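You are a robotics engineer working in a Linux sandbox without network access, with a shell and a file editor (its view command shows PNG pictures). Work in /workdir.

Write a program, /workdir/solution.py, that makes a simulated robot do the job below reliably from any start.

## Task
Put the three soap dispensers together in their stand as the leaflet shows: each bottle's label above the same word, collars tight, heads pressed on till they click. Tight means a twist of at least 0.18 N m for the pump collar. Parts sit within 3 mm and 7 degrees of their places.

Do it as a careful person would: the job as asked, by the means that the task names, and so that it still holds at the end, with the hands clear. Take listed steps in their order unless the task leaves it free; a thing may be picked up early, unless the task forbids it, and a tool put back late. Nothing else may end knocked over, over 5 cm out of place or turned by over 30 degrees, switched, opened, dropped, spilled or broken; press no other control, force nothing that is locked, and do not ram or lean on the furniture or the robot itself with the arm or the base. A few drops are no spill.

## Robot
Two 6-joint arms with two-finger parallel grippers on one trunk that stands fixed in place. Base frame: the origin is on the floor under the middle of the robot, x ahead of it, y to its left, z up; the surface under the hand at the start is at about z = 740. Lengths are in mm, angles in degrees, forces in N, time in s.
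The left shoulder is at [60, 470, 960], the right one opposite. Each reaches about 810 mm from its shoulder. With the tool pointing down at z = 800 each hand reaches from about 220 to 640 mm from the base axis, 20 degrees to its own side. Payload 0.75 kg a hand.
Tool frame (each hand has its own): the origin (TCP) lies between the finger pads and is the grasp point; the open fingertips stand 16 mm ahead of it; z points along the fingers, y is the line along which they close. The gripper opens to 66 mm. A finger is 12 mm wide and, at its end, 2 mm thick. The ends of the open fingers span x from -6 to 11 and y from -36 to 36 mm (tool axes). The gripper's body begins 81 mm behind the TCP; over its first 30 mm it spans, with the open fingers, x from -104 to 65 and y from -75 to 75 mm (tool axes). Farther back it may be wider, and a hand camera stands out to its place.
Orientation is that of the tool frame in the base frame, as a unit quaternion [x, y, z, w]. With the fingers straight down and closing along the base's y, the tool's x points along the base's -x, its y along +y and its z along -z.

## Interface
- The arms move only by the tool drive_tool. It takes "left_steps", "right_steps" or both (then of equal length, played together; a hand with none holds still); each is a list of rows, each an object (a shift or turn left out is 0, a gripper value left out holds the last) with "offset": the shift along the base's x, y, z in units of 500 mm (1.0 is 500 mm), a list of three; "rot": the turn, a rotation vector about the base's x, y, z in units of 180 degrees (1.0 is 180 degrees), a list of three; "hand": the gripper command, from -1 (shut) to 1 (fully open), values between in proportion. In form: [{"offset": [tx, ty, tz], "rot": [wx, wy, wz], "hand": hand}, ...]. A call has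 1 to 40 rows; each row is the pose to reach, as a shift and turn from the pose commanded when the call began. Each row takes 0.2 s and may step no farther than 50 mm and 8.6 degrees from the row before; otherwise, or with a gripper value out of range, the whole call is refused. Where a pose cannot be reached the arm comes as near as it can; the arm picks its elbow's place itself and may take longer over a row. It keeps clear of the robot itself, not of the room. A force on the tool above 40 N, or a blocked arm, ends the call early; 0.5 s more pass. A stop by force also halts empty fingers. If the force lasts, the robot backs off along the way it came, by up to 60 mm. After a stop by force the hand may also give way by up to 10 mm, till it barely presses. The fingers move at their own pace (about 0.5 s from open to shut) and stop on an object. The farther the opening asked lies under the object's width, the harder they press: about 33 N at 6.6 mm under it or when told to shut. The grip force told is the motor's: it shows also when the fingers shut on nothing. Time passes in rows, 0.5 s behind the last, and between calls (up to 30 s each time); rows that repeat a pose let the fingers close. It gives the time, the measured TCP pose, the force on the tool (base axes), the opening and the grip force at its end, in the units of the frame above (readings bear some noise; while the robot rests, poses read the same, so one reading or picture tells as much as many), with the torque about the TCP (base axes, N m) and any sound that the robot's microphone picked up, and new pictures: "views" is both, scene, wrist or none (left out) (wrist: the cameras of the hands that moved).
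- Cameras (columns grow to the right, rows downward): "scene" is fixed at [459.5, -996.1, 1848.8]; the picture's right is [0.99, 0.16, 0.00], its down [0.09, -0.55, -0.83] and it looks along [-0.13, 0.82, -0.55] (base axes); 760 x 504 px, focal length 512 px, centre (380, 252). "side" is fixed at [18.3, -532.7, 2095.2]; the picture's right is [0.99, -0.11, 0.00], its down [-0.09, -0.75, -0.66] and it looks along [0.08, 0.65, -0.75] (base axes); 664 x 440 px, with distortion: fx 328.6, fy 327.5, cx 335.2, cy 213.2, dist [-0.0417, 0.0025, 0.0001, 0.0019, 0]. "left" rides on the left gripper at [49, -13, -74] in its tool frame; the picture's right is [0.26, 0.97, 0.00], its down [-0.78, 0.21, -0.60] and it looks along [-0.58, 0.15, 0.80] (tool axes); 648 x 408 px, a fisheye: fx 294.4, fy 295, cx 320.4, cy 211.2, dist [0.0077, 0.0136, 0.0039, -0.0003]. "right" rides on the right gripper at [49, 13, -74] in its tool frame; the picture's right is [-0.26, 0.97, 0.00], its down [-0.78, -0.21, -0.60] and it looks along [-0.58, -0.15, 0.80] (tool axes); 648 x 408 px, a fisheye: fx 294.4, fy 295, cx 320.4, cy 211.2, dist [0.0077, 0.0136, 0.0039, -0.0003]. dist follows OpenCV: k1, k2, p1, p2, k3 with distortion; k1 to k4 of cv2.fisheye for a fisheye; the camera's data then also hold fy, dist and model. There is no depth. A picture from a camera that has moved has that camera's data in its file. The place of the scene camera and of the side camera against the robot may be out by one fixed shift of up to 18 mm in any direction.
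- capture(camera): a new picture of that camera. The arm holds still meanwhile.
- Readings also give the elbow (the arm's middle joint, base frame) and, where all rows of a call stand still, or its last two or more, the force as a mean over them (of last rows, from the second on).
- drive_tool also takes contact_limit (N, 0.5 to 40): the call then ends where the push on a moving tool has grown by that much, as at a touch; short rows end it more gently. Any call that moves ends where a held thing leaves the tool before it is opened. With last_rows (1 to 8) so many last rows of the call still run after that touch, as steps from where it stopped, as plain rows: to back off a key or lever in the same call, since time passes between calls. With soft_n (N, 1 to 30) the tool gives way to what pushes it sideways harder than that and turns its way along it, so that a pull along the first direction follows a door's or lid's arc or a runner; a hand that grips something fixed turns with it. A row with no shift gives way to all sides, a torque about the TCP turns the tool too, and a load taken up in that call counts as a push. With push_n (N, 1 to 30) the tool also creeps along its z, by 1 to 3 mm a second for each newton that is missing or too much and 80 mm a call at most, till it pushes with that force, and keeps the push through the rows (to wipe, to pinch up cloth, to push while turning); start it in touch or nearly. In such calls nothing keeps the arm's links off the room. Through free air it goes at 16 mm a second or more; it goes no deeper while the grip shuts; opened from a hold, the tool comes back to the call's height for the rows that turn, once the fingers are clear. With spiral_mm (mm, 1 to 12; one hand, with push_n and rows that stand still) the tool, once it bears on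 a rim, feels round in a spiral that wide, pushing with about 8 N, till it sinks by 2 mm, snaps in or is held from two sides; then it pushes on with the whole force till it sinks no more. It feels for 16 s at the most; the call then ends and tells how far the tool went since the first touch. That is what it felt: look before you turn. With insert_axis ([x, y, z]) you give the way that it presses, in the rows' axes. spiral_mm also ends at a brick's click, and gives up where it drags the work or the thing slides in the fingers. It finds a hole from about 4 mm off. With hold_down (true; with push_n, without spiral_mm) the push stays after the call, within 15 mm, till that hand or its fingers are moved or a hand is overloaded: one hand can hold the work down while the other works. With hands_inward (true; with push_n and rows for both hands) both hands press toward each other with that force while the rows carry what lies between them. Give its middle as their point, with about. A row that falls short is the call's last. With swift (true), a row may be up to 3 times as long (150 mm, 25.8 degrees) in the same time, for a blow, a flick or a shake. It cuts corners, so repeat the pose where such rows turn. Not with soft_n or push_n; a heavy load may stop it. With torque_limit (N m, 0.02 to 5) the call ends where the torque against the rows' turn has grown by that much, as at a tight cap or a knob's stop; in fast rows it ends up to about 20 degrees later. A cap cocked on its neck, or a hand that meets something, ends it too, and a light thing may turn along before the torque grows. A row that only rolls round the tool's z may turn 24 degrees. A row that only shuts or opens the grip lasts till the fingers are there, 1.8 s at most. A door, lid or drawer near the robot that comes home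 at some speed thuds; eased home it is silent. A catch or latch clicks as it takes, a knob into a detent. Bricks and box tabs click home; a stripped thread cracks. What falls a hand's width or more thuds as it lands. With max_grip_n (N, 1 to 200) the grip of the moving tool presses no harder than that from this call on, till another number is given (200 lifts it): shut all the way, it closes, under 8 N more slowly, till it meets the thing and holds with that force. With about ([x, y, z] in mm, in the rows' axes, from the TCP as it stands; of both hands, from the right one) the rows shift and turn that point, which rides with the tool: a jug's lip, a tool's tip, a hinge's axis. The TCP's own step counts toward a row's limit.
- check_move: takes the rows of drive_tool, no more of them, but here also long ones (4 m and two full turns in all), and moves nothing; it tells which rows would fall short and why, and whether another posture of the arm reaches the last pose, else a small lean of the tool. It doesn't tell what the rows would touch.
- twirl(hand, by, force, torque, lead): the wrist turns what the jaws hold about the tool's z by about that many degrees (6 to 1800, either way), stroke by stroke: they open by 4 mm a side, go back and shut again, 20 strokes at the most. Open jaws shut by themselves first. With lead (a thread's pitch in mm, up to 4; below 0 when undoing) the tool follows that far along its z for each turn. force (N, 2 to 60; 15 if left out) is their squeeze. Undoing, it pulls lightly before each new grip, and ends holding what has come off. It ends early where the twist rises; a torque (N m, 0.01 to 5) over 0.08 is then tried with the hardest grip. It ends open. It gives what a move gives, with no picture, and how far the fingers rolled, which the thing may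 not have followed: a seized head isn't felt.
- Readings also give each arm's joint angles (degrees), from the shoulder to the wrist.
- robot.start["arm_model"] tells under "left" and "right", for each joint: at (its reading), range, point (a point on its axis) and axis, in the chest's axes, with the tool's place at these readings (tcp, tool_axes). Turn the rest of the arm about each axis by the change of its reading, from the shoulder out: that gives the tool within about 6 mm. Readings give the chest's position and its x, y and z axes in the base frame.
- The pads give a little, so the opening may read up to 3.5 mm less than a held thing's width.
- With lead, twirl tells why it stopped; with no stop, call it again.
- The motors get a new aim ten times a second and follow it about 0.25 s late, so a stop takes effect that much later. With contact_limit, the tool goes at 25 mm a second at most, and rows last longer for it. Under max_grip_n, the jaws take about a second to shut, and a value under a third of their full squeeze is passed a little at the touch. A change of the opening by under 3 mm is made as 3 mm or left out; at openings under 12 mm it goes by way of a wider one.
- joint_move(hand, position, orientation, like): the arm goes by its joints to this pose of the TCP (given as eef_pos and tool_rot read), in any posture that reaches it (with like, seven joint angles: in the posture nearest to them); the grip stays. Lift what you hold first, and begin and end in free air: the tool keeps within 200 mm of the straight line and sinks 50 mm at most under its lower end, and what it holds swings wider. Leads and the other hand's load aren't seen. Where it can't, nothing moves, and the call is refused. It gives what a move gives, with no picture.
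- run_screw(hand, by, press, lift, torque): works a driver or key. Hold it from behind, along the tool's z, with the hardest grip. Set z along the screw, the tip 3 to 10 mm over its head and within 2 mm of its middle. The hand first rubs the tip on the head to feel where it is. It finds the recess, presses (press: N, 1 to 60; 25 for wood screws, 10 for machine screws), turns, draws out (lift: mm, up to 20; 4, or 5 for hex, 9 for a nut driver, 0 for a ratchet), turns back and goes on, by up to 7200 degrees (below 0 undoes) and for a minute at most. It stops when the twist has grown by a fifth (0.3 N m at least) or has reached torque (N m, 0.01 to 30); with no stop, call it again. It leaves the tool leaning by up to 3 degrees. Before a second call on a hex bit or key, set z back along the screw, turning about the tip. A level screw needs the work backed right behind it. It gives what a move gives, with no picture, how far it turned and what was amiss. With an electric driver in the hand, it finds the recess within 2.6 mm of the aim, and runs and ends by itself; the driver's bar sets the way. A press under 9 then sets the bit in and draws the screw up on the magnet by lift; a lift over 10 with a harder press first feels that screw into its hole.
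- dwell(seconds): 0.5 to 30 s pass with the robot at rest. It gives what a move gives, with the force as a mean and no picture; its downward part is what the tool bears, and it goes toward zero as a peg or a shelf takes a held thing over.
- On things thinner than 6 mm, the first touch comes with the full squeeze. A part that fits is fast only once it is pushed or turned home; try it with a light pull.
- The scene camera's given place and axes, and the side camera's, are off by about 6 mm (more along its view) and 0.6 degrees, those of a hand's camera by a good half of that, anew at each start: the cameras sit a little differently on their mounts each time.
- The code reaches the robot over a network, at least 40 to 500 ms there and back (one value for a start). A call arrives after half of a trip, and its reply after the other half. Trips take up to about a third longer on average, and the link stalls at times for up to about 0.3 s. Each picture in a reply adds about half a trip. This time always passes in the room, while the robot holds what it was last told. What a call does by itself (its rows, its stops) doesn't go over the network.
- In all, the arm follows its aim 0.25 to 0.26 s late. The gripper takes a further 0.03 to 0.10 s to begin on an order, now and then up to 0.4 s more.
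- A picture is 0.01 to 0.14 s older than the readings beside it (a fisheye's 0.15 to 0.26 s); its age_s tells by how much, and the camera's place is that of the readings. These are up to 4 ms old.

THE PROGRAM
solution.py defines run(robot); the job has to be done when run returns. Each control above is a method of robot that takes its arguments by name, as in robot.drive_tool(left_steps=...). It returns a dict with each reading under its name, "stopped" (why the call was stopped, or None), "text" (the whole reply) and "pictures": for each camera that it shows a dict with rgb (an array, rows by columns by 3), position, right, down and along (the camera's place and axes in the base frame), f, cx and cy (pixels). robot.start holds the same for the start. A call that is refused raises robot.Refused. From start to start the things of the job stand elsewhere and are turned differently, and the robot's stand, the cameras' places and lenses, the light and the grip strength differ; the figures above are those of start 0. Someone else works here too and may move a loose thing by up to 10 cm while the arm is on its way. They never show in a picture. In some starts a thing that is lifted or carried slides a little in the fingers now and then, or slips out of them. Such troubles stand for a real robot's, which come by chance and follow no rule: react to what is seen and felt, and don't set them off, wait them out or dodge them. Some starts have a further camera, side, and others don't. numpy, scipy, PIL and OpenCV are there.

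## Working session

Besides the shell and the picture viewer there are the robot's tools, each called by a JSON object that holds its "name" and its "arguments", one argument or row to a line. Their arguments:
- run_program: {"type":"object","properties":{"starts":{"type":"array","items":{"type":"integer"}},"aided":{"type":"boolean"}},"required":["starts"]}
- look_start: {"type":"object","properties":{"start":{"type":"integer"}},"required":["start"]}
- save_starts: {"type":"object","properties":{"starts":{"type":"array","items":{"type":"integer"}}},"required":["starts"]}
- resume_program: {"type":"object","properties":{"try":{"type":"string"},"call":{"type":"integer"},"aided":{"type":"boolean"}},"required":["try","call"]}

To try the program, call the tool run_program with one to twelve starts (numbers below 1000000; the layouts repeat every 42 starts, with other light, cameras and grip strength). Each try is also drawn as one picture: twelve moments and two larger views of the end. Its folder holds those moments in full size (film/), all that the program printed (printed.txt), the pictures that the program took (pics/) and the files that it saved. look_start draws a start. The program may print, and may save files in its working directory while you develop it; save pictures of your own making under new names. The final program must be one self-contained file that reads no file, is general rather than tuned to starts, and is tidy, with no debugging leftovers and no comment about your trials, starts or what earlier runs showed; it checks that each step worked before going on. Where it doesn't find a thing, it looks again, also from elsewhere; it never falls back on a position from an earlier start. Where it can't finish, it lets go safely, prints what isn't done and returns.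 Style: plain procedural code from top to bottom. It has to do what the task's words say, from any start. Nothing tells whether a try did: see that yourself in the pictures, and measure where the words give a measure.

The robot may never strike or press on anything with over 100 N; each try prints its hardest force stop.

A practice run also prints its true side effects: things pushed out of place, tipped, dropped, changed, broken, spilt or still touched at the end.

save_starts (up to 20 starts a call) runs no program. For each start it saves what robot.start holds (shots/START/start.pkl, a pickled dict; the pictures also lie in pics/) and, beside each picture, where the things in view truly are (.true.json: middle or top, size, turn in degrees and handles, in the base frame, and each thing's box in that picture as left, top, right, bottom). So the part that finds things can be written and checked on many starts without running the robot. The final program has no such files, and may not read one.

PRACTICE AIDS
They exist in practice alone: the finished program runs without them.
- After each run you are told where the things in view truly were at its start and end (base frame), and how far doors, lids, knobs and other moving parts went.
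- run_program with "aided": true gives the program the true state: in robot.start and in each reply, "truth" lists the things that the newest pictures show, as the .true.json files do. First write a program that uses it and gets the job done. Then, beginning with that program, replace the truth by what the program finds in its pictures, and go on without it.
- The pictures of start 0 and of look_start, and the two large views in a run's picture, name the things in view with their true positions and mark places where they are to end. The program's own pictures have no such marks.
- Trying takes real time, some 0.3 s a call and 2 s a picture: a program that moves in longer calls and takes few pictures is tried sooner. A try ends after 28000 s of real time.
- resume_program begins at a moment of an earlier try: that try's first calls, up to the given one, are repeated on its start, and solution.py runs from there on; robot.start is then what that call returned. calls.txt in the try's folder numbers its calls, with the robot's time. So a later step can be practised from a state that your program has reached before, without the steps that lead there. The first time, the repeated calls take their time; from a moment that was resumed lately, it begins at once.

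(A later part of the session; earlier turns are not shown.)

View /workdir/view/a.png

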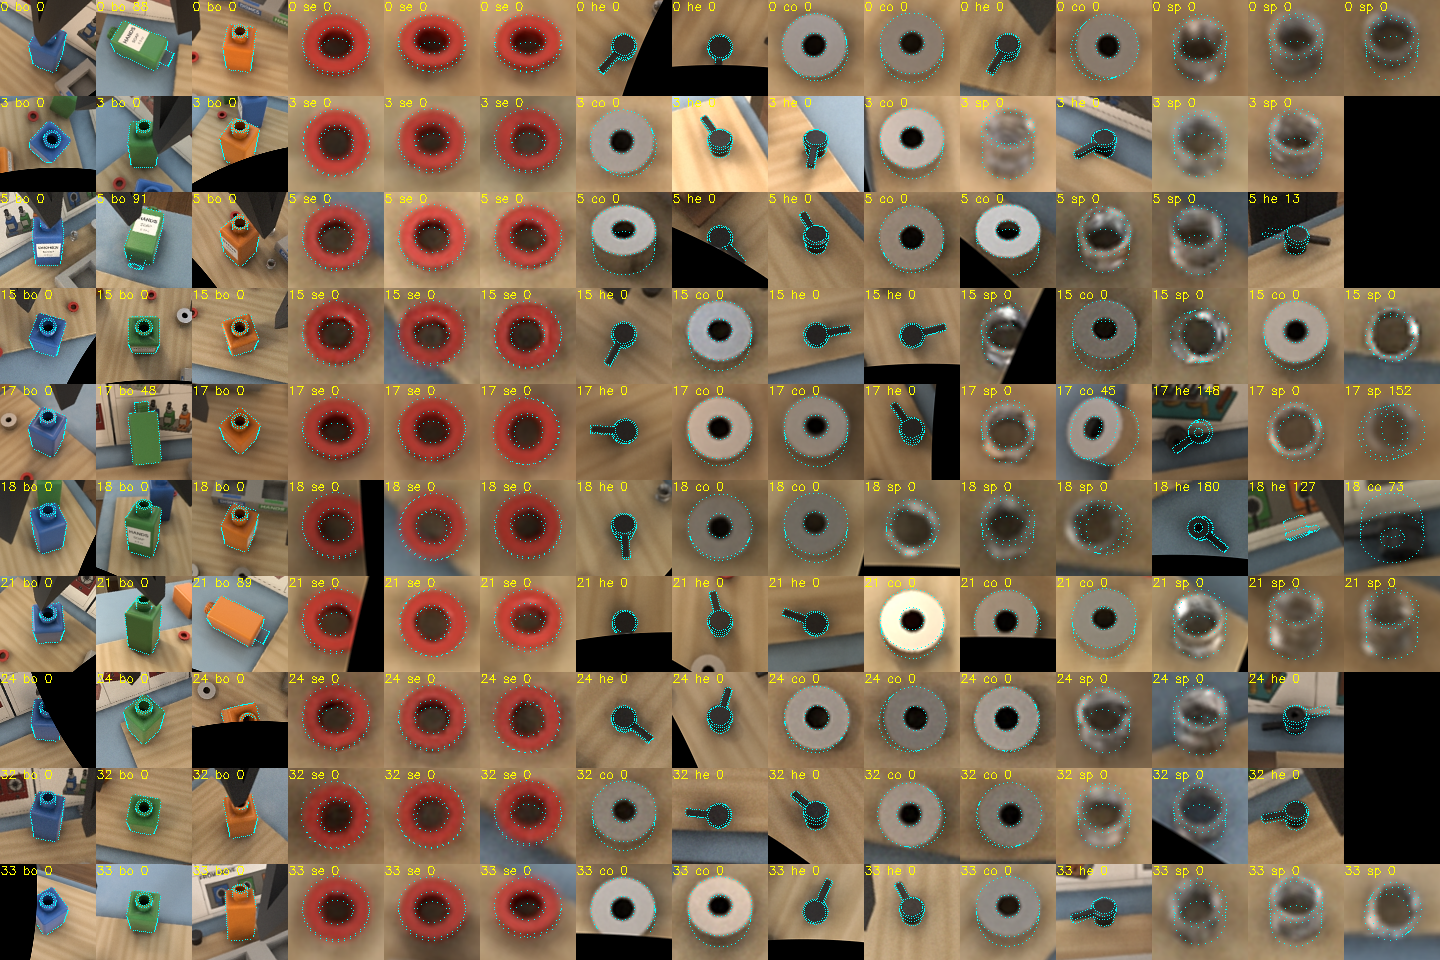

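```bash
cd /workdir; ls; wc -l src/*.py exp/*.py tools/*.py; cat src/a_kin.py src/b_motion.py
```

```text
__pycache__
exp
pics
runs
shots
solution.py
src
src_old1
start0
tools
view
   107 src/a_kin.py
   187 src/b_motion.py
   173 src/c_camera.py
   180 src/d_shapes.py
   131 src/e_room.py
    77 src/f_plan.py
   290 src/g_find.py
    62 exp/common.py
    52 exp/e1.py
    72 exp/e2.py
    97 exp/e3.py
   104 exp/e4.py
    41 exp/e5.py
    11 tools/an1.py
    17 tools/an2.py
    10 tools/anch.py
    32 tools/base0.py
    30 tools/cal1.py
    42 tools/cal2.py
    68 tools/cal3.py
    13 tools/cam0.py
    18 tools/devlog.py
    45 tools/dims.py
    47 tools/fitk.py
    77 tools/h.py
     9 tools/kin.py
    21 tools/kin0.py
    14 tools/load.py
    35 tools/mock0.py
    18 tools/mont.py
     3 tools/rows.py
    18 tools/servo.py
    63 tools/sfm.py
    29 tools/slk.py
    41 tools/slkfit.py
    12 tools/t1.py
    21 tools/t2.py
    12 tools/t3.py
    11 tools/t4.py
    28 tools/t5.py
     9 tools/t6.py
    10 tools/tab.py
    12 tools/tab2.py
    17 tools/tips.py
  2366 total
import itertools

import numpy as np
import cv2
from scipy import ndimage
from scipy.spatial.transform import Rotation

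cv2.setNumThreads(1)

# ---------------------------------------------------------------- arm geometry

HANDS = ('left', 'right')
SIDE = {'left': -1, 'right': 1}
OTHER = {'left': 'right', 'right': 'left'}
UP = np.array([0., 0., 1.])
DOWN = np.diag([-1., 1., -1.])
JOINT_LOW = np.array([-120, -95, 24, -165, 14, -168.])
JOINT_HIGH = np.array([120, 67, 165, 165, 121, 168.])
WRIST_TO_TCP = 199.75
S = {}


class Trouble(Exception):
    pass


def unit(v):
    v = np.asarray(v, float)
    return v / (np.linalg.norm(v, axis=-1, keepdims=True) + 1e-12)


def norm(v):
    return np.linalg.norm(v, axis=-1)


def wrap(angle):
    return (angle + 180) % 360 - 180


def rot_z(angle):
    c, s = np.cos(np.radians(angle)), np.sin(np.radians(angle))
    return np.array([[c, -s, 0], [s, c, 0], [0, 0, 1]])


def rot_y(angle):
    c, s = np.cos(np.radians(angle)), np.sin(np.radians(angle))
    return np.array([[c, 0, s], [0, 1, 0], [-s, 0, c]])


def rot(vector):
    return cv2.Rodrigues(np.radians(np.asarray(vector, float)))[0]


def rotvec(R):
    return Rotation.from_matrix(R).as_rotvec(degrees=True)


def heading(v):
    return np.degrees(np.arctan2(v[1], v[0]))


def tool_frame(yaw, tilt=0.):
    """Fingers down; the camera looks toward yaw and the fingers lean that way by tilt."""
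    return rot_z(yaw) @ rot_y(-tilt) @ DOWN


def shoulder(hand):
    return np.array([60., -470. * SIDE[hand], 960.])


def links(hand, q):
    """Elbow, wrist, TCP and the frames that carry the six joint axes."""
    s = SIDE[hand]
    R1 = rot_z(s * q[0])
    elbow = shoulder(hand) + R1 @ rot_y(q[1]) @ [60., 0., 300.]
    R3 = R1 @ rot_y(q[1] + q[2])
    wrist = elbow + 300 * R3[:, 2]
    R4 = R3 @ rot_z(s * q[3])
    R6 = R4 @ rot_y(q[4]) @ rot_z(s * q[5])
    axes = np.array([s * UP, R1[:, 1], R1[:, 1], s * R3[:, 2], R4[:, 1], s * R6[:, 2]])
    return elbow, wrist, wrist + WRIST_TO_TCP * R6[:, 2], R6, axes


def forward(hand, q):
    return links(hand, q)[2:4]


def jacobian(hand, q, point):
    """Shift of a point on the tool (mm) and turn of the tool (degrees) per degree of each joint."""
    elbow, wrist, _, _, axes = links(hand, q)
    pivots = np.array([shoulder(hand), shoulder(hand), elbow, wrist, wrist, wrist])
    return np.vstack([np.cross(axes, point - pivots).T * np.pi / 180, axes.T])


def inverse(hand, p, R):
    s = SIDE[hand]
    w = p - WRIST_TO_TCP * R[:, 2] - shoulder(hand)
    upper, crank = np.hypot(60, 300), np.degrees(np.arctan2(60, 300))
    c = (w @ w - upper ** 2 - 300 ** 2) / (600 * upper)
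    if abs(c) > 1:
        return None
    bend = np.arccos(c)
    lean = np.degrees(np.arctan2(np.hypot(w[0], w[1]), w[2]) - np.arctan2(300 * np.sin(bend), upper + 300 * c))
    M = (rot_z(heading(w)) @ rot_y(lean + np.degrees(bend))).T @ R
    return np.array([s * heading(w), lean - crank, np.degrees(bend) + crank, s * heading(M[:, 2]),
                     np.degrees(np.arccos(np.clip(M[2, 2], -1, 1))), s * heading([-M[2, 0], M[2, 1]])])



# ---------------------------------------------------------------- moving the arms

# Degrees that each joint gives under one N m.
GIVE = np.array([.18, .18, .16, .55, .55, .55])
TIP = np.array([3., 0., 16.])


def take(reply):
    """Keep a reply's readings and hand pictures."""
    S['reply'] = reply
    for hand in HANDS:
        R = Rotation.from_quat(reply[hand + '_tool_rot']).as_matrix()
        q = inverse(hand, np.array(reply[hand + '_eef_pos']), R)
        if q is not None:
            S['q'][hand] = q
        if hand in reply.get('pictures', {}):
            keep_view(hand, reply['pictures'][hand])
    return reply


def pose(hand):
    return forward(hand, S['q'][hand] + S['offset'][hand])


def place_of(hand, point=TIP):
    p, R = pose(hand)
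    return p + R @ point


def opening(hand):
    return S['reply'][hand + '_opening']


def joints_for(hand, p, R, point=TIP, margin=0.):
    """Joint readings that bring a point of the tool to p, or None where the arm can't."""
    q = inverse(hand, p - R @ point, R)
    if q is None:
        return None
    q = q - S['offset'][hand]
    return q if np.all((q > JOINT_LOW + margin) & (q < JOINT_HIGH - margin)) else None


def sag_and_friction(hand, q):
    """How far each joint's command has to lead it to bear the arm's weight, and how much more to move it."""
    arm, tool = (np.degrees(jacobian(hand, q, point)[2]) / 500 for point in links(hand, q)[1:3])
    sag = arm * [0, 1.15, .69, 0, 0, 0] + (tool - arm) * [0, 0, .22, 1.36, .53, 0]
    return sag, np.array([.12, max(.3, .95 * abs(arm[1]) - .1), .38, .1, .14, .15])


def play(aims, gaps, **options):
    """Send commanded postures as rows, with an opening for each row (None holds it)."""
    for hand, postures in aims.items():
        p0, R0 = forward(hand, S['aim'][hand])
        options[hand + '_steps'] = rows = []
        for q, gap in zip(postures, gaps):
            p, R = forward(hand, q)
            rows.append({'offset': ((p - p0) / 500).tolist(), 'rot': (rotvec(R @ R0.T) / 180).tolist()})
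            if gap is not None:
                rows[-1]['hand'] = float(np.clip(gap / 33 - 1, -1, 1))
    reply = take(S['robot'].drive_tool(**options))
    for hand, postures in aims.items():
        S['aim'][hand] = S['q'][hand] if reply['stopped'] else postures[-1]
    return reply


def trim_aim(hand, goal, share):
    """What the tool missed a goal by in free air tells how its command differs from the one reckoned."""
    (p, R), (goal_p, goal_R), (aim_p, aim_R) = (forward(hand, q) for q in (S['q'][hand], goal, S['aim'][hand]))
    S['aim'][hand] = inverse(hand, aim_p + share * (p - goal_p), aim_R @ rot(share * rotvec(goal_R.T @ R)))


def drive(paths, gap=None, late=False, **options):
    """Play joint paths, leading each joint by its sag and friction. Late: the fingers move only at the end."""
    count = max(len(path) for path in paths.values())
    aims = {}
    for hand, path in paths.items():
        last, aims[hand] = S['q'][hand], []
        sag = sag_and_friction(hand, last)[0]
        strain = S['aim'][hand] - last - sag
        for q in list(path) + [path[-1]] * (count - len(path)):
            sag, friction = sag_and_friction(hand, q)
            step = q - last
            most = np.minimum(12 * abs(step), 1.2) * (abs(step) > 1e-3)
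            strain = strain + np.clip(friction * np.sign(step) - strain, -most, most)
            aims[hand].append(q + sag + strain)
            last = q
    return play(aims, [None if late else gap] * (count - 1) + [gap], **options)


def paced(hand, joints_at, speed):
    """Rows along a way (share 0 to 1) that start and end gently and keep within a row's limits."""
    for count in range(1, 39):
        share = np.arange(count + 1) / count
        share = share - .75 * np.sin(2 * np.pi * share) / (2 * np.pi)
        path = [joints_at(s) for s in share]
        if any(q is None for q in path):
            return None
        frames = [forward(hand, q) for q in path]
        if all(norm(a[0] - b[0]) < speed and norm(rotvec(a[1] @ b[1].T)) < 6.5 for a, b in zip(frames, frames[1:])):
            return path[1:]
    return []


def swing_path(hand, goal, speed):
    """By the joints, but with the fingertips never under the lower end."""
    start = S['q'][hand]
    heights = [forward(hand, q)[0][2] for q in (start, goal)]

    def joints_at(share):
        q = start + share * (goal - start)
        p, R = forward(hand, q)
        level = inverse(hand, p + UP * max(0, np.interp(share, [0, 1], heights) - p[2]), R)
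        return q if level is None else level
    return paced(hand, joints_at, speed)


def swing(goals, speed=38, **options):
    paths = {hand: swing_path(hand, q, speed) for hand, q in goals.items()}
    if not all(paths.values()):
        swing({hand: (S['q'][hand] + q) / 2 for hand, q in goals.items()}, speed)
        return swing(goals, speed, **options)
    return drive({hand: path + path[-1:] for hand, path in paths.items()}, **options)


def line_path(hand, p, R, point, speed):
    p0, R0 = place_of(hand, point), pose(hand)[1]
    turn = rotvec(R @ R0.T)
    return paced(hand, lambda s: joints_for(hand, p0 + s * (p - p0), rot(s * turn) @ R0, point, -6), speed)


def slide(hand, p, R, point=TIP, speed=25, **options):
    """A point of the tool goes straight to p."""
    path = line_path(hand, p, R, point, speed)
    if not path:
        raise Trouble('the %s arm has no straight way there' % hand)
    return drive({hand: path + path[-1:]}, **options)


def settle(hand, p, R, point=TIP, across=.7, along=1.5, tries=5):
    """Small corrections. The shoulder sticks and jumps, so the other joints make them where they can."""
    for _ in range(tries):
        here, now = place_of(hand, point), pose(hand)[1]
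        miss, turn = p - here, rotvec(R @ now.T)
        if norm(miss[:2]) < across and abs(miss[2]) < along and norm(turn) < 1.8:
            return True
        weight = np.array([2 / across, 2 / across, 2 / along, 1, 1, 1])
        J = jacobian(hand, S['q'][hand] + S['offset'][hand], here) * weight[:, None]
        wanted, best = np.r_[miss, turn] * weight, None
        for held, cost in (([], 4.), ([1], 1.), ([1, 2], 0.)):
            free = J.copy()
            free[:, held] = 0
            step = np.linalg.solve(free.T @ free + .05 * np.eye(6), free.T @ wanted)
            cost += norm(free @ step - wanted) ** 2
            if best is None or cost < best[0]:
                best = cost, step
        drive({hand: [S['q'][hand] + np.clip(best[1], -1.5, 1.5)] * 2})
    return norm((p - place_of(hand, point))[:2]) < across


def hold_still(hand, gap=None, firm=1., **options):
    """Take the strain out of the arm, but for a share of what friction holds; then open or shut the fingers."""
    sag, friction = sag_and_friction(hand, S['q'][hand])
    start, rest = S['aim'][hand], S['q'][hand] + sag
    eased = rest + np.clip(start - rest, -firm * friction, firm * friction)
    strain = abs(eased - start).max()
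    postures = [*np.linspace(start, eased, 2 + int(strain / 2))[1:]] + [eased] * (1 + (strain > .3))
    return play({hand: postures}, [None] * (len(postures) - 1) + [gap], **options)


def bear_down(hand, force, point, depth=0., **options):
    """Press a point of the tool straight down: each joint is led by as much as it gives under that force."""
    here, R = place_of(hand, point), pose(hand)[1]
    q = joints_for(hand, here - depth * UP, R, point, -20)
    torque = -force * np.degrees(jacobian(hand, q + S['offset'][hand], here)[2]) / 1000
    sag, friction = sag_and_friction(hand, q)
    goal = q + sag + GIVE * torque + friction * np.clip(torque, -1, 1)
    postures = np.linspace(S['aim'][hand], goal, 2 + int(force / 6))[1:]
    return play({hand: [*postures, goal]}, [None] * (len(postures) + 1), **options)


def roll(hand, angle, step=22, **options):
    """Turn the last joint alone, clockwise as the tool looks."""
    start, count = S['aim'][hand], int(abs(angle) / step) + 1
    postures = np.linspace(start, start + [0, 0, 0, 0, 0, SIDE[hand] * angle], count + 1)[1:]
    return play({hand: postures}, [None] * count, **options)
```

```bash
cd /workdir; cat src/c_camera.py src/d_shapes.py
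```

```text
# ---------------------------------------------------------------- hand cameras and their calibration

# Corners of a finger (x, depth behind the pad, z in tool axes): at the tip, halfway up, at the knuckle, at the rail.
FINGER = np.array([[[-.83, -.12, 16], [8.45, 1.78, 16], [8.5, 0, 16], [-1, 2, 16]],
                   [[-17.57, 4.59, -30], [17.73, 21.69, -30], [20, 0, -30], [-12, 20, -30]],
                   [[-22, 5, -51], [32.5, 22, -51], [32, 3, -51], [-15, 22, -51]],
                   [[-12, 5, -62], [37, 22, -62], [36, 4, -62], [-12, 24, -62]],
                   [[-10, 5, -81], [28, 40, -81], [28, 5, -81], [-10, 40, -81]]])


def to_pixels(view, rays):
    """Fisheye projection of points in the camera's axes."""
    radius = np.hypot(rays[..., 0], rays[..., 1]) + 1e-9
    angle = np.arctan2(radius, rays[..., 2])
    k, a2 = view['dist'], angle * angle
    scale = angle * (1 + a2 * (k[0] + a2 * (k[1] + a2 * (k[2] + a2 * k[3])))) / radius
    return rays[..., :2] * scale[..., None] * view['focal'] + view['centre']


def to_rays(view, pixels):
    xy = (pixels - view['centre']) / view['focal']
    bent = norm(xy) + 1e-9
    angle, k = bent, view['dist']
    for _ in range(6):
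        a2 = angle * angle
        angle = bent / (1 + a2 * (k[0] + a2 * (k[1] + a2 * (k[2] + a2 * k[3]))))
    return np.concatenate([xy * (np.sin(angle) / bent)[..., None], np.cos(angle)[..., None]], -1)


def project(view, points):
    return to_pixels(view, (points - view['eye']) @ view['axes'])


def aim_view(view):
    """Where the camera truly stood, by the present calibration."""
    hand = view['hand']
    p, R = view['tool'] = forward(hand, view['q'] + S['offset'][hand])
    place, axes = S['mount'][hand]
    view['eye'] = p + R @ (place + S['shift'][hand])
    view['axes'] = R @ rot(S['lean'][hand]) @ axes
    view.pop('clear', None)


def keep_view(hand, picture):
    axes = Rotation.from_matrix(np.array([picture['right'], picture['down'], picture['along']]).T).as_matrix()
    p, R = forward(hand, S['q'][hand])
    if hand not in S['mount']:
        S['mount'][hand] = R.T @ (picture['position'] - p), R.T @ axes
    q = inverse(hand, p, axes @ S['mount'][hand][1].T)
    view = {'hand': hand, 'rgb': np.ascontiguousarray(picture['rgb'], np.uint8), 'gap': opening(hand),
            'q': S['q'][hand] if q is None else q, 'dist': picture['dist'],
            'focal': np.array([picture['f'], picture['fy']]), 'centre': np.array([picture['cx'], picture['cy']])}
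    aim_view(view)
    S['view'][hand] = view


def on_tool(view, points):
    return points @ view['tool'][1].T + view['tool'][0]


def clear_mask(view, margin):
    """1 where neither a finger nor the lens's rim is in the way."""
    hidden = np.zeros(view['rgb'].shape[:2], np.uint8)
    for side in (1, -1):
        corners = (FINGER + [0, view['gap'] / 2, 0]) * [1, side, 1]
        for low, high in zip(corners, corners[1:]):
            rings = np.linspace(low, high, 4)
            for pair in zip(rings, rings[1:]):
                pixels = project(view, on_tool(view, np.vstack(pair))).round().astype(np.int32)
                cv2.fillConvexPoly(hidden, cv2.convexHull(pixels), 1)
    rows, columns = np.indices(hidden.shape)
    hidden[np.hypot(columns - view['centre'][0], rows - view['centre'][1]) > 318] = 1
    return 1 - cv2.dilate(hidden, np.ones((2 * margin + 1, 2 * margin + 1), np.uint8))


def clear_map(view):
    if 'clear' not in view:
        view['clear'] = clear_mask(view, 3)
        view['clear'][[0, 1, 2, -3, -2, -1]] = view['clear'][:, [0, -1]] = 0
    return view['clear']


def pixel_values(image, pixels):
    height, width = image.shape
    return image[np.clip(pixels[..., 1] + .5, 0, height - 1).astype(int),
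                 np.clip(pixels[..., 0] + .5, 0, width - 1).astype(int)]


def is_clear(view, pixels):
    return pixel_values(clear_map(view), pixels) > 0


def sample(image, pixels):
    """The picture between its pixels, at a table of places."""
    pixels = pixels.astype(np.float32)
    return cv2.remap(image, pixels[..., 0], pixels[..., 1], cv2.INTER_LINEAR, borderMode=cv2.BORDER_REPLICATE)


def finger_misses(view, grey, span):
    """How far the fingers' outlines lie from where they are expected, and how the mount changes that."""
    lines = np.linspace(FINGER[0, :2], FINGER[1, :2], 15)[1:13].transpose(1, 0, 2) + [0, view['gap'] / 2, 0]
    points = on_tool(view, np.array([lines, lines * [1, -1, 1]]))
    pixels = project(view, points)
    normal = unit(np.gradient(pixels, axis=2))[..., ::-1] * [1, -1]
    normal *= np.sign(((pixels - pixels[:, ::-1]) * normal).sum((2, 3), keepdims=True))
    points, pixels, normal = points.reshape(-1, 3), pixels.reshape(-1, 2), normal.reshape(-1, 2)
    steps = np.arange(-span, span + .1, .25)
    slope = ndimage.gaussian_filter1d(sample(grey, pixels[:, None] + steps[:, None] * normal[:, None]), 4, order=1)
    changes = [-np.broadcast_to(axis, points.shape) for axis in view['tool'][1].T]
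    changes += [np.radians(np.cross(points - view['eye'], axis)) for axis in view['tool'][1].T]
    effect = np.array([((project(view, points + .1 * change) - pixels) * normal).sum(1) * 10 for change in changes])
    seen = slope.max(1) > 1.5
    return -steps[slope.argmax(1)][seen], effect.T[seen]


def matched_rays(views):
    """Rays to features that two pictures share."""
    sift = cv2.SIFT_create(nfeatures=1200, contrastThreshold=.015, enable_precise_upscale=True)
    rays, marks, found = [], [], []
    for view in views:
        keys, mark = sift.detectAndCompute(cv2.cvtColor(view['rgb'], cv2.COLOR_RGB2GRAY), 255 * clear_mask(view, 7))
        rays.append(to_rays(view, np.array([key.pt for key in keys]).reshape(-1, 2)))
        marks.append(np.sqrt(mark / mark.sum(1, keepdims=True)) if len(keys) > 10 else None)
    for i in range(len(views)):
        for j in range(i):
            if marks[i] is None or marks[j] is None:
                continue
            likeness = marks[i] @ marks[j].T
            own, best = np.arange(len(likeness)), likeness.argmax(1)
            first, mutual = likeness[own, best], likeness.argmax(0)[best] == own
            likeness[own, best] = 0
            good = mutual & (1 - first < .55 * (1 - likeness.max(1)))
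            if good.sum() >= 10:
                found.append((np.full(good.sum(), i), np.full(good.sum(), j), rays[i][good], rays[j][best[good]]))
    return [np.concatenate(column) for column in zip(*found)]


def calibrate(views, matches):
    """Joint offsets and camera mounts that make the shared rays meet."""
    first, second, rays_a, rays_b = matches
    prior = np.tile([1., .6, .6, 3.5, 2.5, 2.5, 3.5, 3.5, 3.5, .4, .4, .4], 2) ** -2.
    own = {hand: [view for view in views if view['hand'] == hand] for hand in HANDS}
    greys = {hand: np.mean([view['rgb'].mean(2, np.float32) for view in own[hand]], 0) for hand in HANDS}
    x = np.zeros(24)
    for width in (30, 20, 15, 10, 6, 4, 3, 2, 1.5, 1.2, 1, 1, .8, .7, .7, .7, None):
        for k, hand in enumerate(HANDS):
            S['offset'][hand], S['shift'][hand], S['lean'][hand] = np.split(x[12 * k:12 * k + 12], [6, 9])
        effect = np.zeros((len(views), 6, 24))
        for view, J in zip(views, effect):
            aim_view(view)
            hand, k = view['hand'], 12 * HANDS.index(view['hand'])
            J[:, k:k + 6] = jacobian(hand, view['q'] + S['offset'][hand], view['eye'])
            J[:3, k + 6:k + 9] = J[3:, k + 9:k + 12] = view['tool'][1]
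        eyes, axes = np.array([v['eye'] for v in views]), np.array([v['axes'] for v in views])
        a, b = np.einsum('nij,nj->ni', axes[first], rays_a), np.einsum('nij,nj->ni', axes[second], rays_b)
        base, normal = eyes[second] - eyes[first], np.cross(a, b)
        scale = 294 / np.sqrt(norm(np.cross(base, a)) ** 2 + norm(np.cross(base, b)) ** 2 + 400)
        miss = (normal * base).sum(1) * scale
        if width is None:
            return np.mean(abs(miss) < 1)
        turn_a, turn_b = np.radians(np.cross(a, np.cross(b, base))), np.radians(np.cross(b, np.cross(base, a)))
        G = (np.einsum('nk,nkm->nm', np.hstack([-normal, turn_a]), effect[first]) +
             np.einsum('nk,nkm->nm', np.hstack([normal, turn_b]), effect[second])) * scale[:, None]
        weight = .25 / (1 + (miss / width) ** 2) ** 2
        H, g = G.T @ (G * weight[:, None]) + np.diag(prior), G.T @ (weight * miss) + prior * x
        for k, hand in enumerate(HANDS if width < 2.5 else ()):
            miss, G = finger_misses(own[hand][0], greys[hand], 5 * width ** 2 + 2)
            weight, mount = 6 / (1 + (miss / width ** 3) ** 2), slice(12 * k + 6, 12 * k + 12)
            H[mount, mount] += G.T @ (G * weight[:, None])
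            g[mount] += G.T @ (weight * miss)
        x = x - np.linalg.solve(H, g)


# ---------------------------------------------------------------- shapes, and fitting their outlines to pictures

# A shape has rounds (radius, from z, to z) and bores about its z axis, blocks and pockets (middle, half sizes,
# corner radius). Its x axis is the way of the spout, the label or the stand's words.
PITCH = 90
SHAPES = {
    'seal': {'rounds': [(7.7, 0, 6.4), (12.1, 6.4, 9)], 'bores': [(6.3, 0, 9)]},
    'collar': {'rounds': [(17.1, 0, 18)], 'bores': [(6.5, 14.4, 18), (13.3, 0, 14.4)]},
    'spring': {'rounds': [(8.4, 0, 15.5)], 'bores': [(6.9, 0, 15.5)]},
    'head': {'rounds': [(11, 0, 13), (13, 13, 19.2), (11.1, 19.2, 21)], 'bores': [(4.5, 0, 10)],
             'blocks': [((24, 0, 16.1), (12.4, 3.9, 3.1), 1)]},
    'pump': {'rounds': [(2.4, -73.5, -25), (5.5, -25, 0), (11.8, 0, 1.8), (5.9, 1.8, 21), (3.8, 21, 30.5)]},
    'bottle': {'rounds': [(12.3, 88, 107)], 'bores': [(8.8, 60, 107)],
               'blocks': [((0, 0, 44.8), (24.9, 24.9, 44.8), 4)]},
    'stand': {'blocks': [((0, 0, 17), (39.7, 134.8, 17), 1)],
              'pockets': [((0, k * PITCH, 23), (26.5, 26.5, 11), 0) for k in (-1, 0, 1)]},
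    'rack': {'blocks': [((0, 0, 3), (45, 95, 3), 1), ((0, 0, 43), (18, 85, 43), 1)]},
    'board': {'blocks': [((0, 0, -6), (175, 440, 6), 1)]},
}


def skin_points(shape):
    """Points on the outer edges of each piece of a shape."""
    ring = np.array([rot_z(angle)[:, 0] for angle in range(0, 360, 30)])
    pieces = [np.vstack([r * ring + low * UP, r * ring + high * UP]) for r, low, high in shape.get('rounds', ())]
    return pieces + [box_points(*np.transpose([np.subtract(middle, half), np.add(middle, half)]), step=45)
                     for middle, half, _ in shape.get('blocks', ())]


def box_points(*ranges, step=20):
    grid = np.meshgrid(*[np.linspace(low, high, int((high - low) / step) + 2) for low, high in ranges])
    return np.stack(grid, -1).reshape(-1, 3)


def new_thing(kind, p, R, **more):
    pieces = skin_points(SHAPES[kind])
    skin = np.vstack(pieces)
    middle = np.array([0, 0, (skin[:, 2].min() + skin[:, 2].max()) / 2])
    return dict(kind=kind, shape=SHAPES[kind], p=np.array(p, float), R=R, pieces=pieces, skin=skin, middle=middle,
                radius=norm(skin - middle).max(), spacing={'board': 12, 'stand': 5, 'rack': 5, 'bottle': 2.5}.get(kind, 1.5),
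                pivot=10 * UP if kind == 'pump' else middle, **more)


def box_distance(excess):
    return norm(np.maximum(excess, 0)) + np.minimum(excess.max(-1), 0)


def distance(shape, points):
    """Signed distance of points, given in the shape's own axes."""
    radius, z = norm(points[..., :2]), points[..., 2]

    def to_round(r, low, high, extra=0):
        return box_distance(np.stack([radius - r, abs(z - (low + high) / 2) - (high - low) / 2 - extra], -1))
    solid = np.min([to_round(*part) for part in shape.get('rounds', ())] +
                   [box_distance(abs(points - middle) - half + corner) - corner
                    for middle, half, corner in shape.get('blocks', ())], 0)
    for bore in shape.get('bores', ()):
        solid = np.maximum(solid, -to_round(*bore, .6))
    for middle, half, _ in shape.get('pockets', ()):
        solid = np.maximum(solid, -box_distance(abs(points - middle) - half - [0, 0, .6]))
    return solid


def in_thing(thing, points):
    return (points - thing['p']) @ thing['R']


def on_thing(thing, points):
    return np.asarray(points, float) @ thing['R'].T + thing['p']


def outline(shape, eye, spacing):
    """Points and tangents of the edges that face an eye, all in the shape's own axes."""
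    points, tangents = [], []

    def add_line(a, b):
        count = int(norm(b - a) / spacing + .6)
        points.append(a + np.outer((np.arange(count) + .5) / max(count, 1), b - a))
        tangents.append(np.tile(unit(b - a), (count, 1)))
    rounds, bores = shape.get('rounds', []), shape.get('bores', [])
    for r, low, high in rounds + bores:
        angle = np.linspace(0, 2 * np.pi, int(2 * np.pi * r / spacing) + 4, endpoint=False)
        ring = np.stack([np.cos(angle), np.sin(angle), 0 * angle], 1)
        for z, out in ((low, -1), (high, 1)):
            rim = r * ring + z * UP
            if (r, low, high) in rounds:
                edge = distance(shape, rim + .8 * (ring + out * UP)) > .9
            else:
                edge = (distance(shape, rim + .5 * (ring + out * UP)) > -.2) & (abs(distance(shape, rim)) < .2)
            points.append(rim[edge])
            tangents.append(np.cross(UP, ring)[edge])
        if (r, low, high) in rounds and norm(eye[:2]) > r:
            for side in (1, -1):
                foot = rot_z(heading(eye) + side * np.degrees(np.arccos(r / norm(eye[:2]))))[:, 0] * r
                add_line(foot + low * UP, foot + high * UP)
    for middle, half, corner in shape.get('blocks', []) + shape.get('pockets', []):
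        for along, u, v in (np.roll(np.eye(3), k, 0) for k in range(3)):
            for a, b in ((u, v), (u, -v), (-u, v), (-u, -v)):
                core = middle + (a + b) * (np.array(half) - corner)
                facing = [(eye - core) @ face > corner for face in (a, b)]
                normal = unit(a + b)
                if facing[0] != facing[1]:
                    normal = unit(np.cross(along, eye - core))
                    normal *= np.sign(normal @ (a + b))
                if corner < 2 and (corner or (a + b)[2] > 0) or facing[0] != facing[1] and corner:
                    reach = along * (np.array(half) - corner)
                    add_line(core + corner * normal - reach, core + corner * normal + reach)
    points, tangents = np.vstack(points), np.vstack(tangents)
    toward = unit(eye - points)[:, None] * np.r_[0, .7:20:1.3, np.geomspace(21, 120, 14)][:, None]
    seen = distance(shape, points[:, None] + toward).min(1) > -.25
    return points[seen], tangents[seen]


def seen_outline(thing, view, covers=()):
    """A thing's edges in a picture: points, pixels and the edges' directions there (as doubled angles)."""
    eye = in_thing(thing, view['eye'])
    points, tangents = outline(thing['shape'], eye, thing['spacing'] * max(1, norm(eye) / 200))
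    points, tangents = on_thing(thing, points), tangents @ thing['R'].T
    pixels = project(view, points)
    way = unit(project(view, points + .1 * tangents) - pixels)
    seen = is_clear(view, pixels)
    line = np.linspace(middle_of(thing), view['eye'], 30)
    for cover in covers:
        if distance(cover['shape'], in_thing(cover, line)).min() < thing['radius'] + 8 and len(points):
            sight = np.linspace(points + 2 * unit(view['eye'] - points), view['eye'], 50)
            seen &= distance(cover['shape'], in_thing(cover, sight)).min(0) > 1.5
    doubled = np.stack([way[:, 1] ** 2 - way[:, 0] ** 2, -2 * way[:, 0] * way[:, 1]], 1)
    return points[seen], pixels[seen], doubled[seen]


def edge_strength(view, pixels, doubled, blur):
    """0 to 1: how plainly the picture has an edge of the right direction at each pixel."""
    size, flat = view['rgb'].shape[1::-1], pixels.reshape(-1, 2)
    low = np.clip(flat.min(0) - 3 * blur - 3, 0, np.subtract(size, 8)).astype(int)
    high = np.clip(flat.max(0) + 3 * blur + 4, low + 8, size).astype(int)
    patch = cv2.GaussianBlur(view['rgb'][low[1]:high[1], low[0]:high[0]].astype(np.float32), (0, 0), blur)
    gx, gy = cv2.Sobel(patch, -1, 1, 0, scale=1 / 8), cv2.Sobel(patch, -1, 0, 1, scale=1 / 8)
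    gain = (blur ** 2 + .6) / (cv2.blur(patch.mean(2), (15, 15)) + 30) ** 2
    field = np.dstack([(gx * gx - gy * gy).sum(2) * gain, 2 * (gx * gy).sum(2) * gain]).astype(np.float32)
    strength = np.sqrt(np.maximum((sample(field, pixels - low) * doubled).sum(-1), 0))
    return strength / (strength + .08)


def fit(thing, views, spread, covers=(), rounds=7, axes=np.eye(3)):
    """Shift and turn a thing till its outline lies on the pictures' edges.

    The spread (mm and degrees, along and about the axes) is how far it may be off. Returns a copy with the mean strength of those edges as its score."""
    thing, spread = dict(thing), np.array(spread, float)
    random, cover, moved = np.random.default_rng(0), np.diag(spread ** 2), np.zeros(6)
    for step in range(rounds + 1):
        if step in (0, 2, 4):
            edges = [(view, *seen_outline(thing, view, covers)) for view in views]
            edges = [(view, in_thing(thing, points), doubled) for view, points, _, doubled in edges if len(points) > 5]
        if not edges:
            return dict(thing, score=0., count=0)
        tries = random.multivariate_normal(np.zeros(6), cover, 1 if step == rounds else 240 if step else 700)
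        tries[0] = 0
        total, count = 0, 0
        pivot = on_thing(thing, thing['pivot'])
        for view, local, doubled in edges:
            points = on_thing(thing, local)
            pixels = project(view, points)
            changes = [np.broadcast_to(axis, points.shape) for axis in axes.T]
            changes += [np.radians(np.cross(axis, points - pivot)) for axis in axes.T]
            effect = np.array([project(view, points + change) - pixels for change in changes])
            shifts = (tries @ effect.reshape(6, -1)).reshape(len(tries), -1, 2)
            blur = np.clip(.3 * shifts.std(0).mean(), .7, 3.5)
            total = total + edge_strength(view, pixels + shifts, doubled, blur).sum(1)
            count += len(points)
        if step == rounds:
            return dict(thing, score=float(total[0] / count), count=count)
        merit = total / count - .004 * (((moved + tries) / (spread + 1e-6)) ** 2).sum(1)
        best = tries[np.argsort(-merit)[:14]]
        change = best[:4].mean(0) if step else best[0]
        cover = .8 * (best - change).T @ (best - change) / len(best) + .1 * cover
        moved += change
        turn = rot(axes @ change[3:])
        thing['R'], thing['p'] = turn @ thing['R'], pivot + axes @ change[:3] + turn @ (thing['p'] - pivot)
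```

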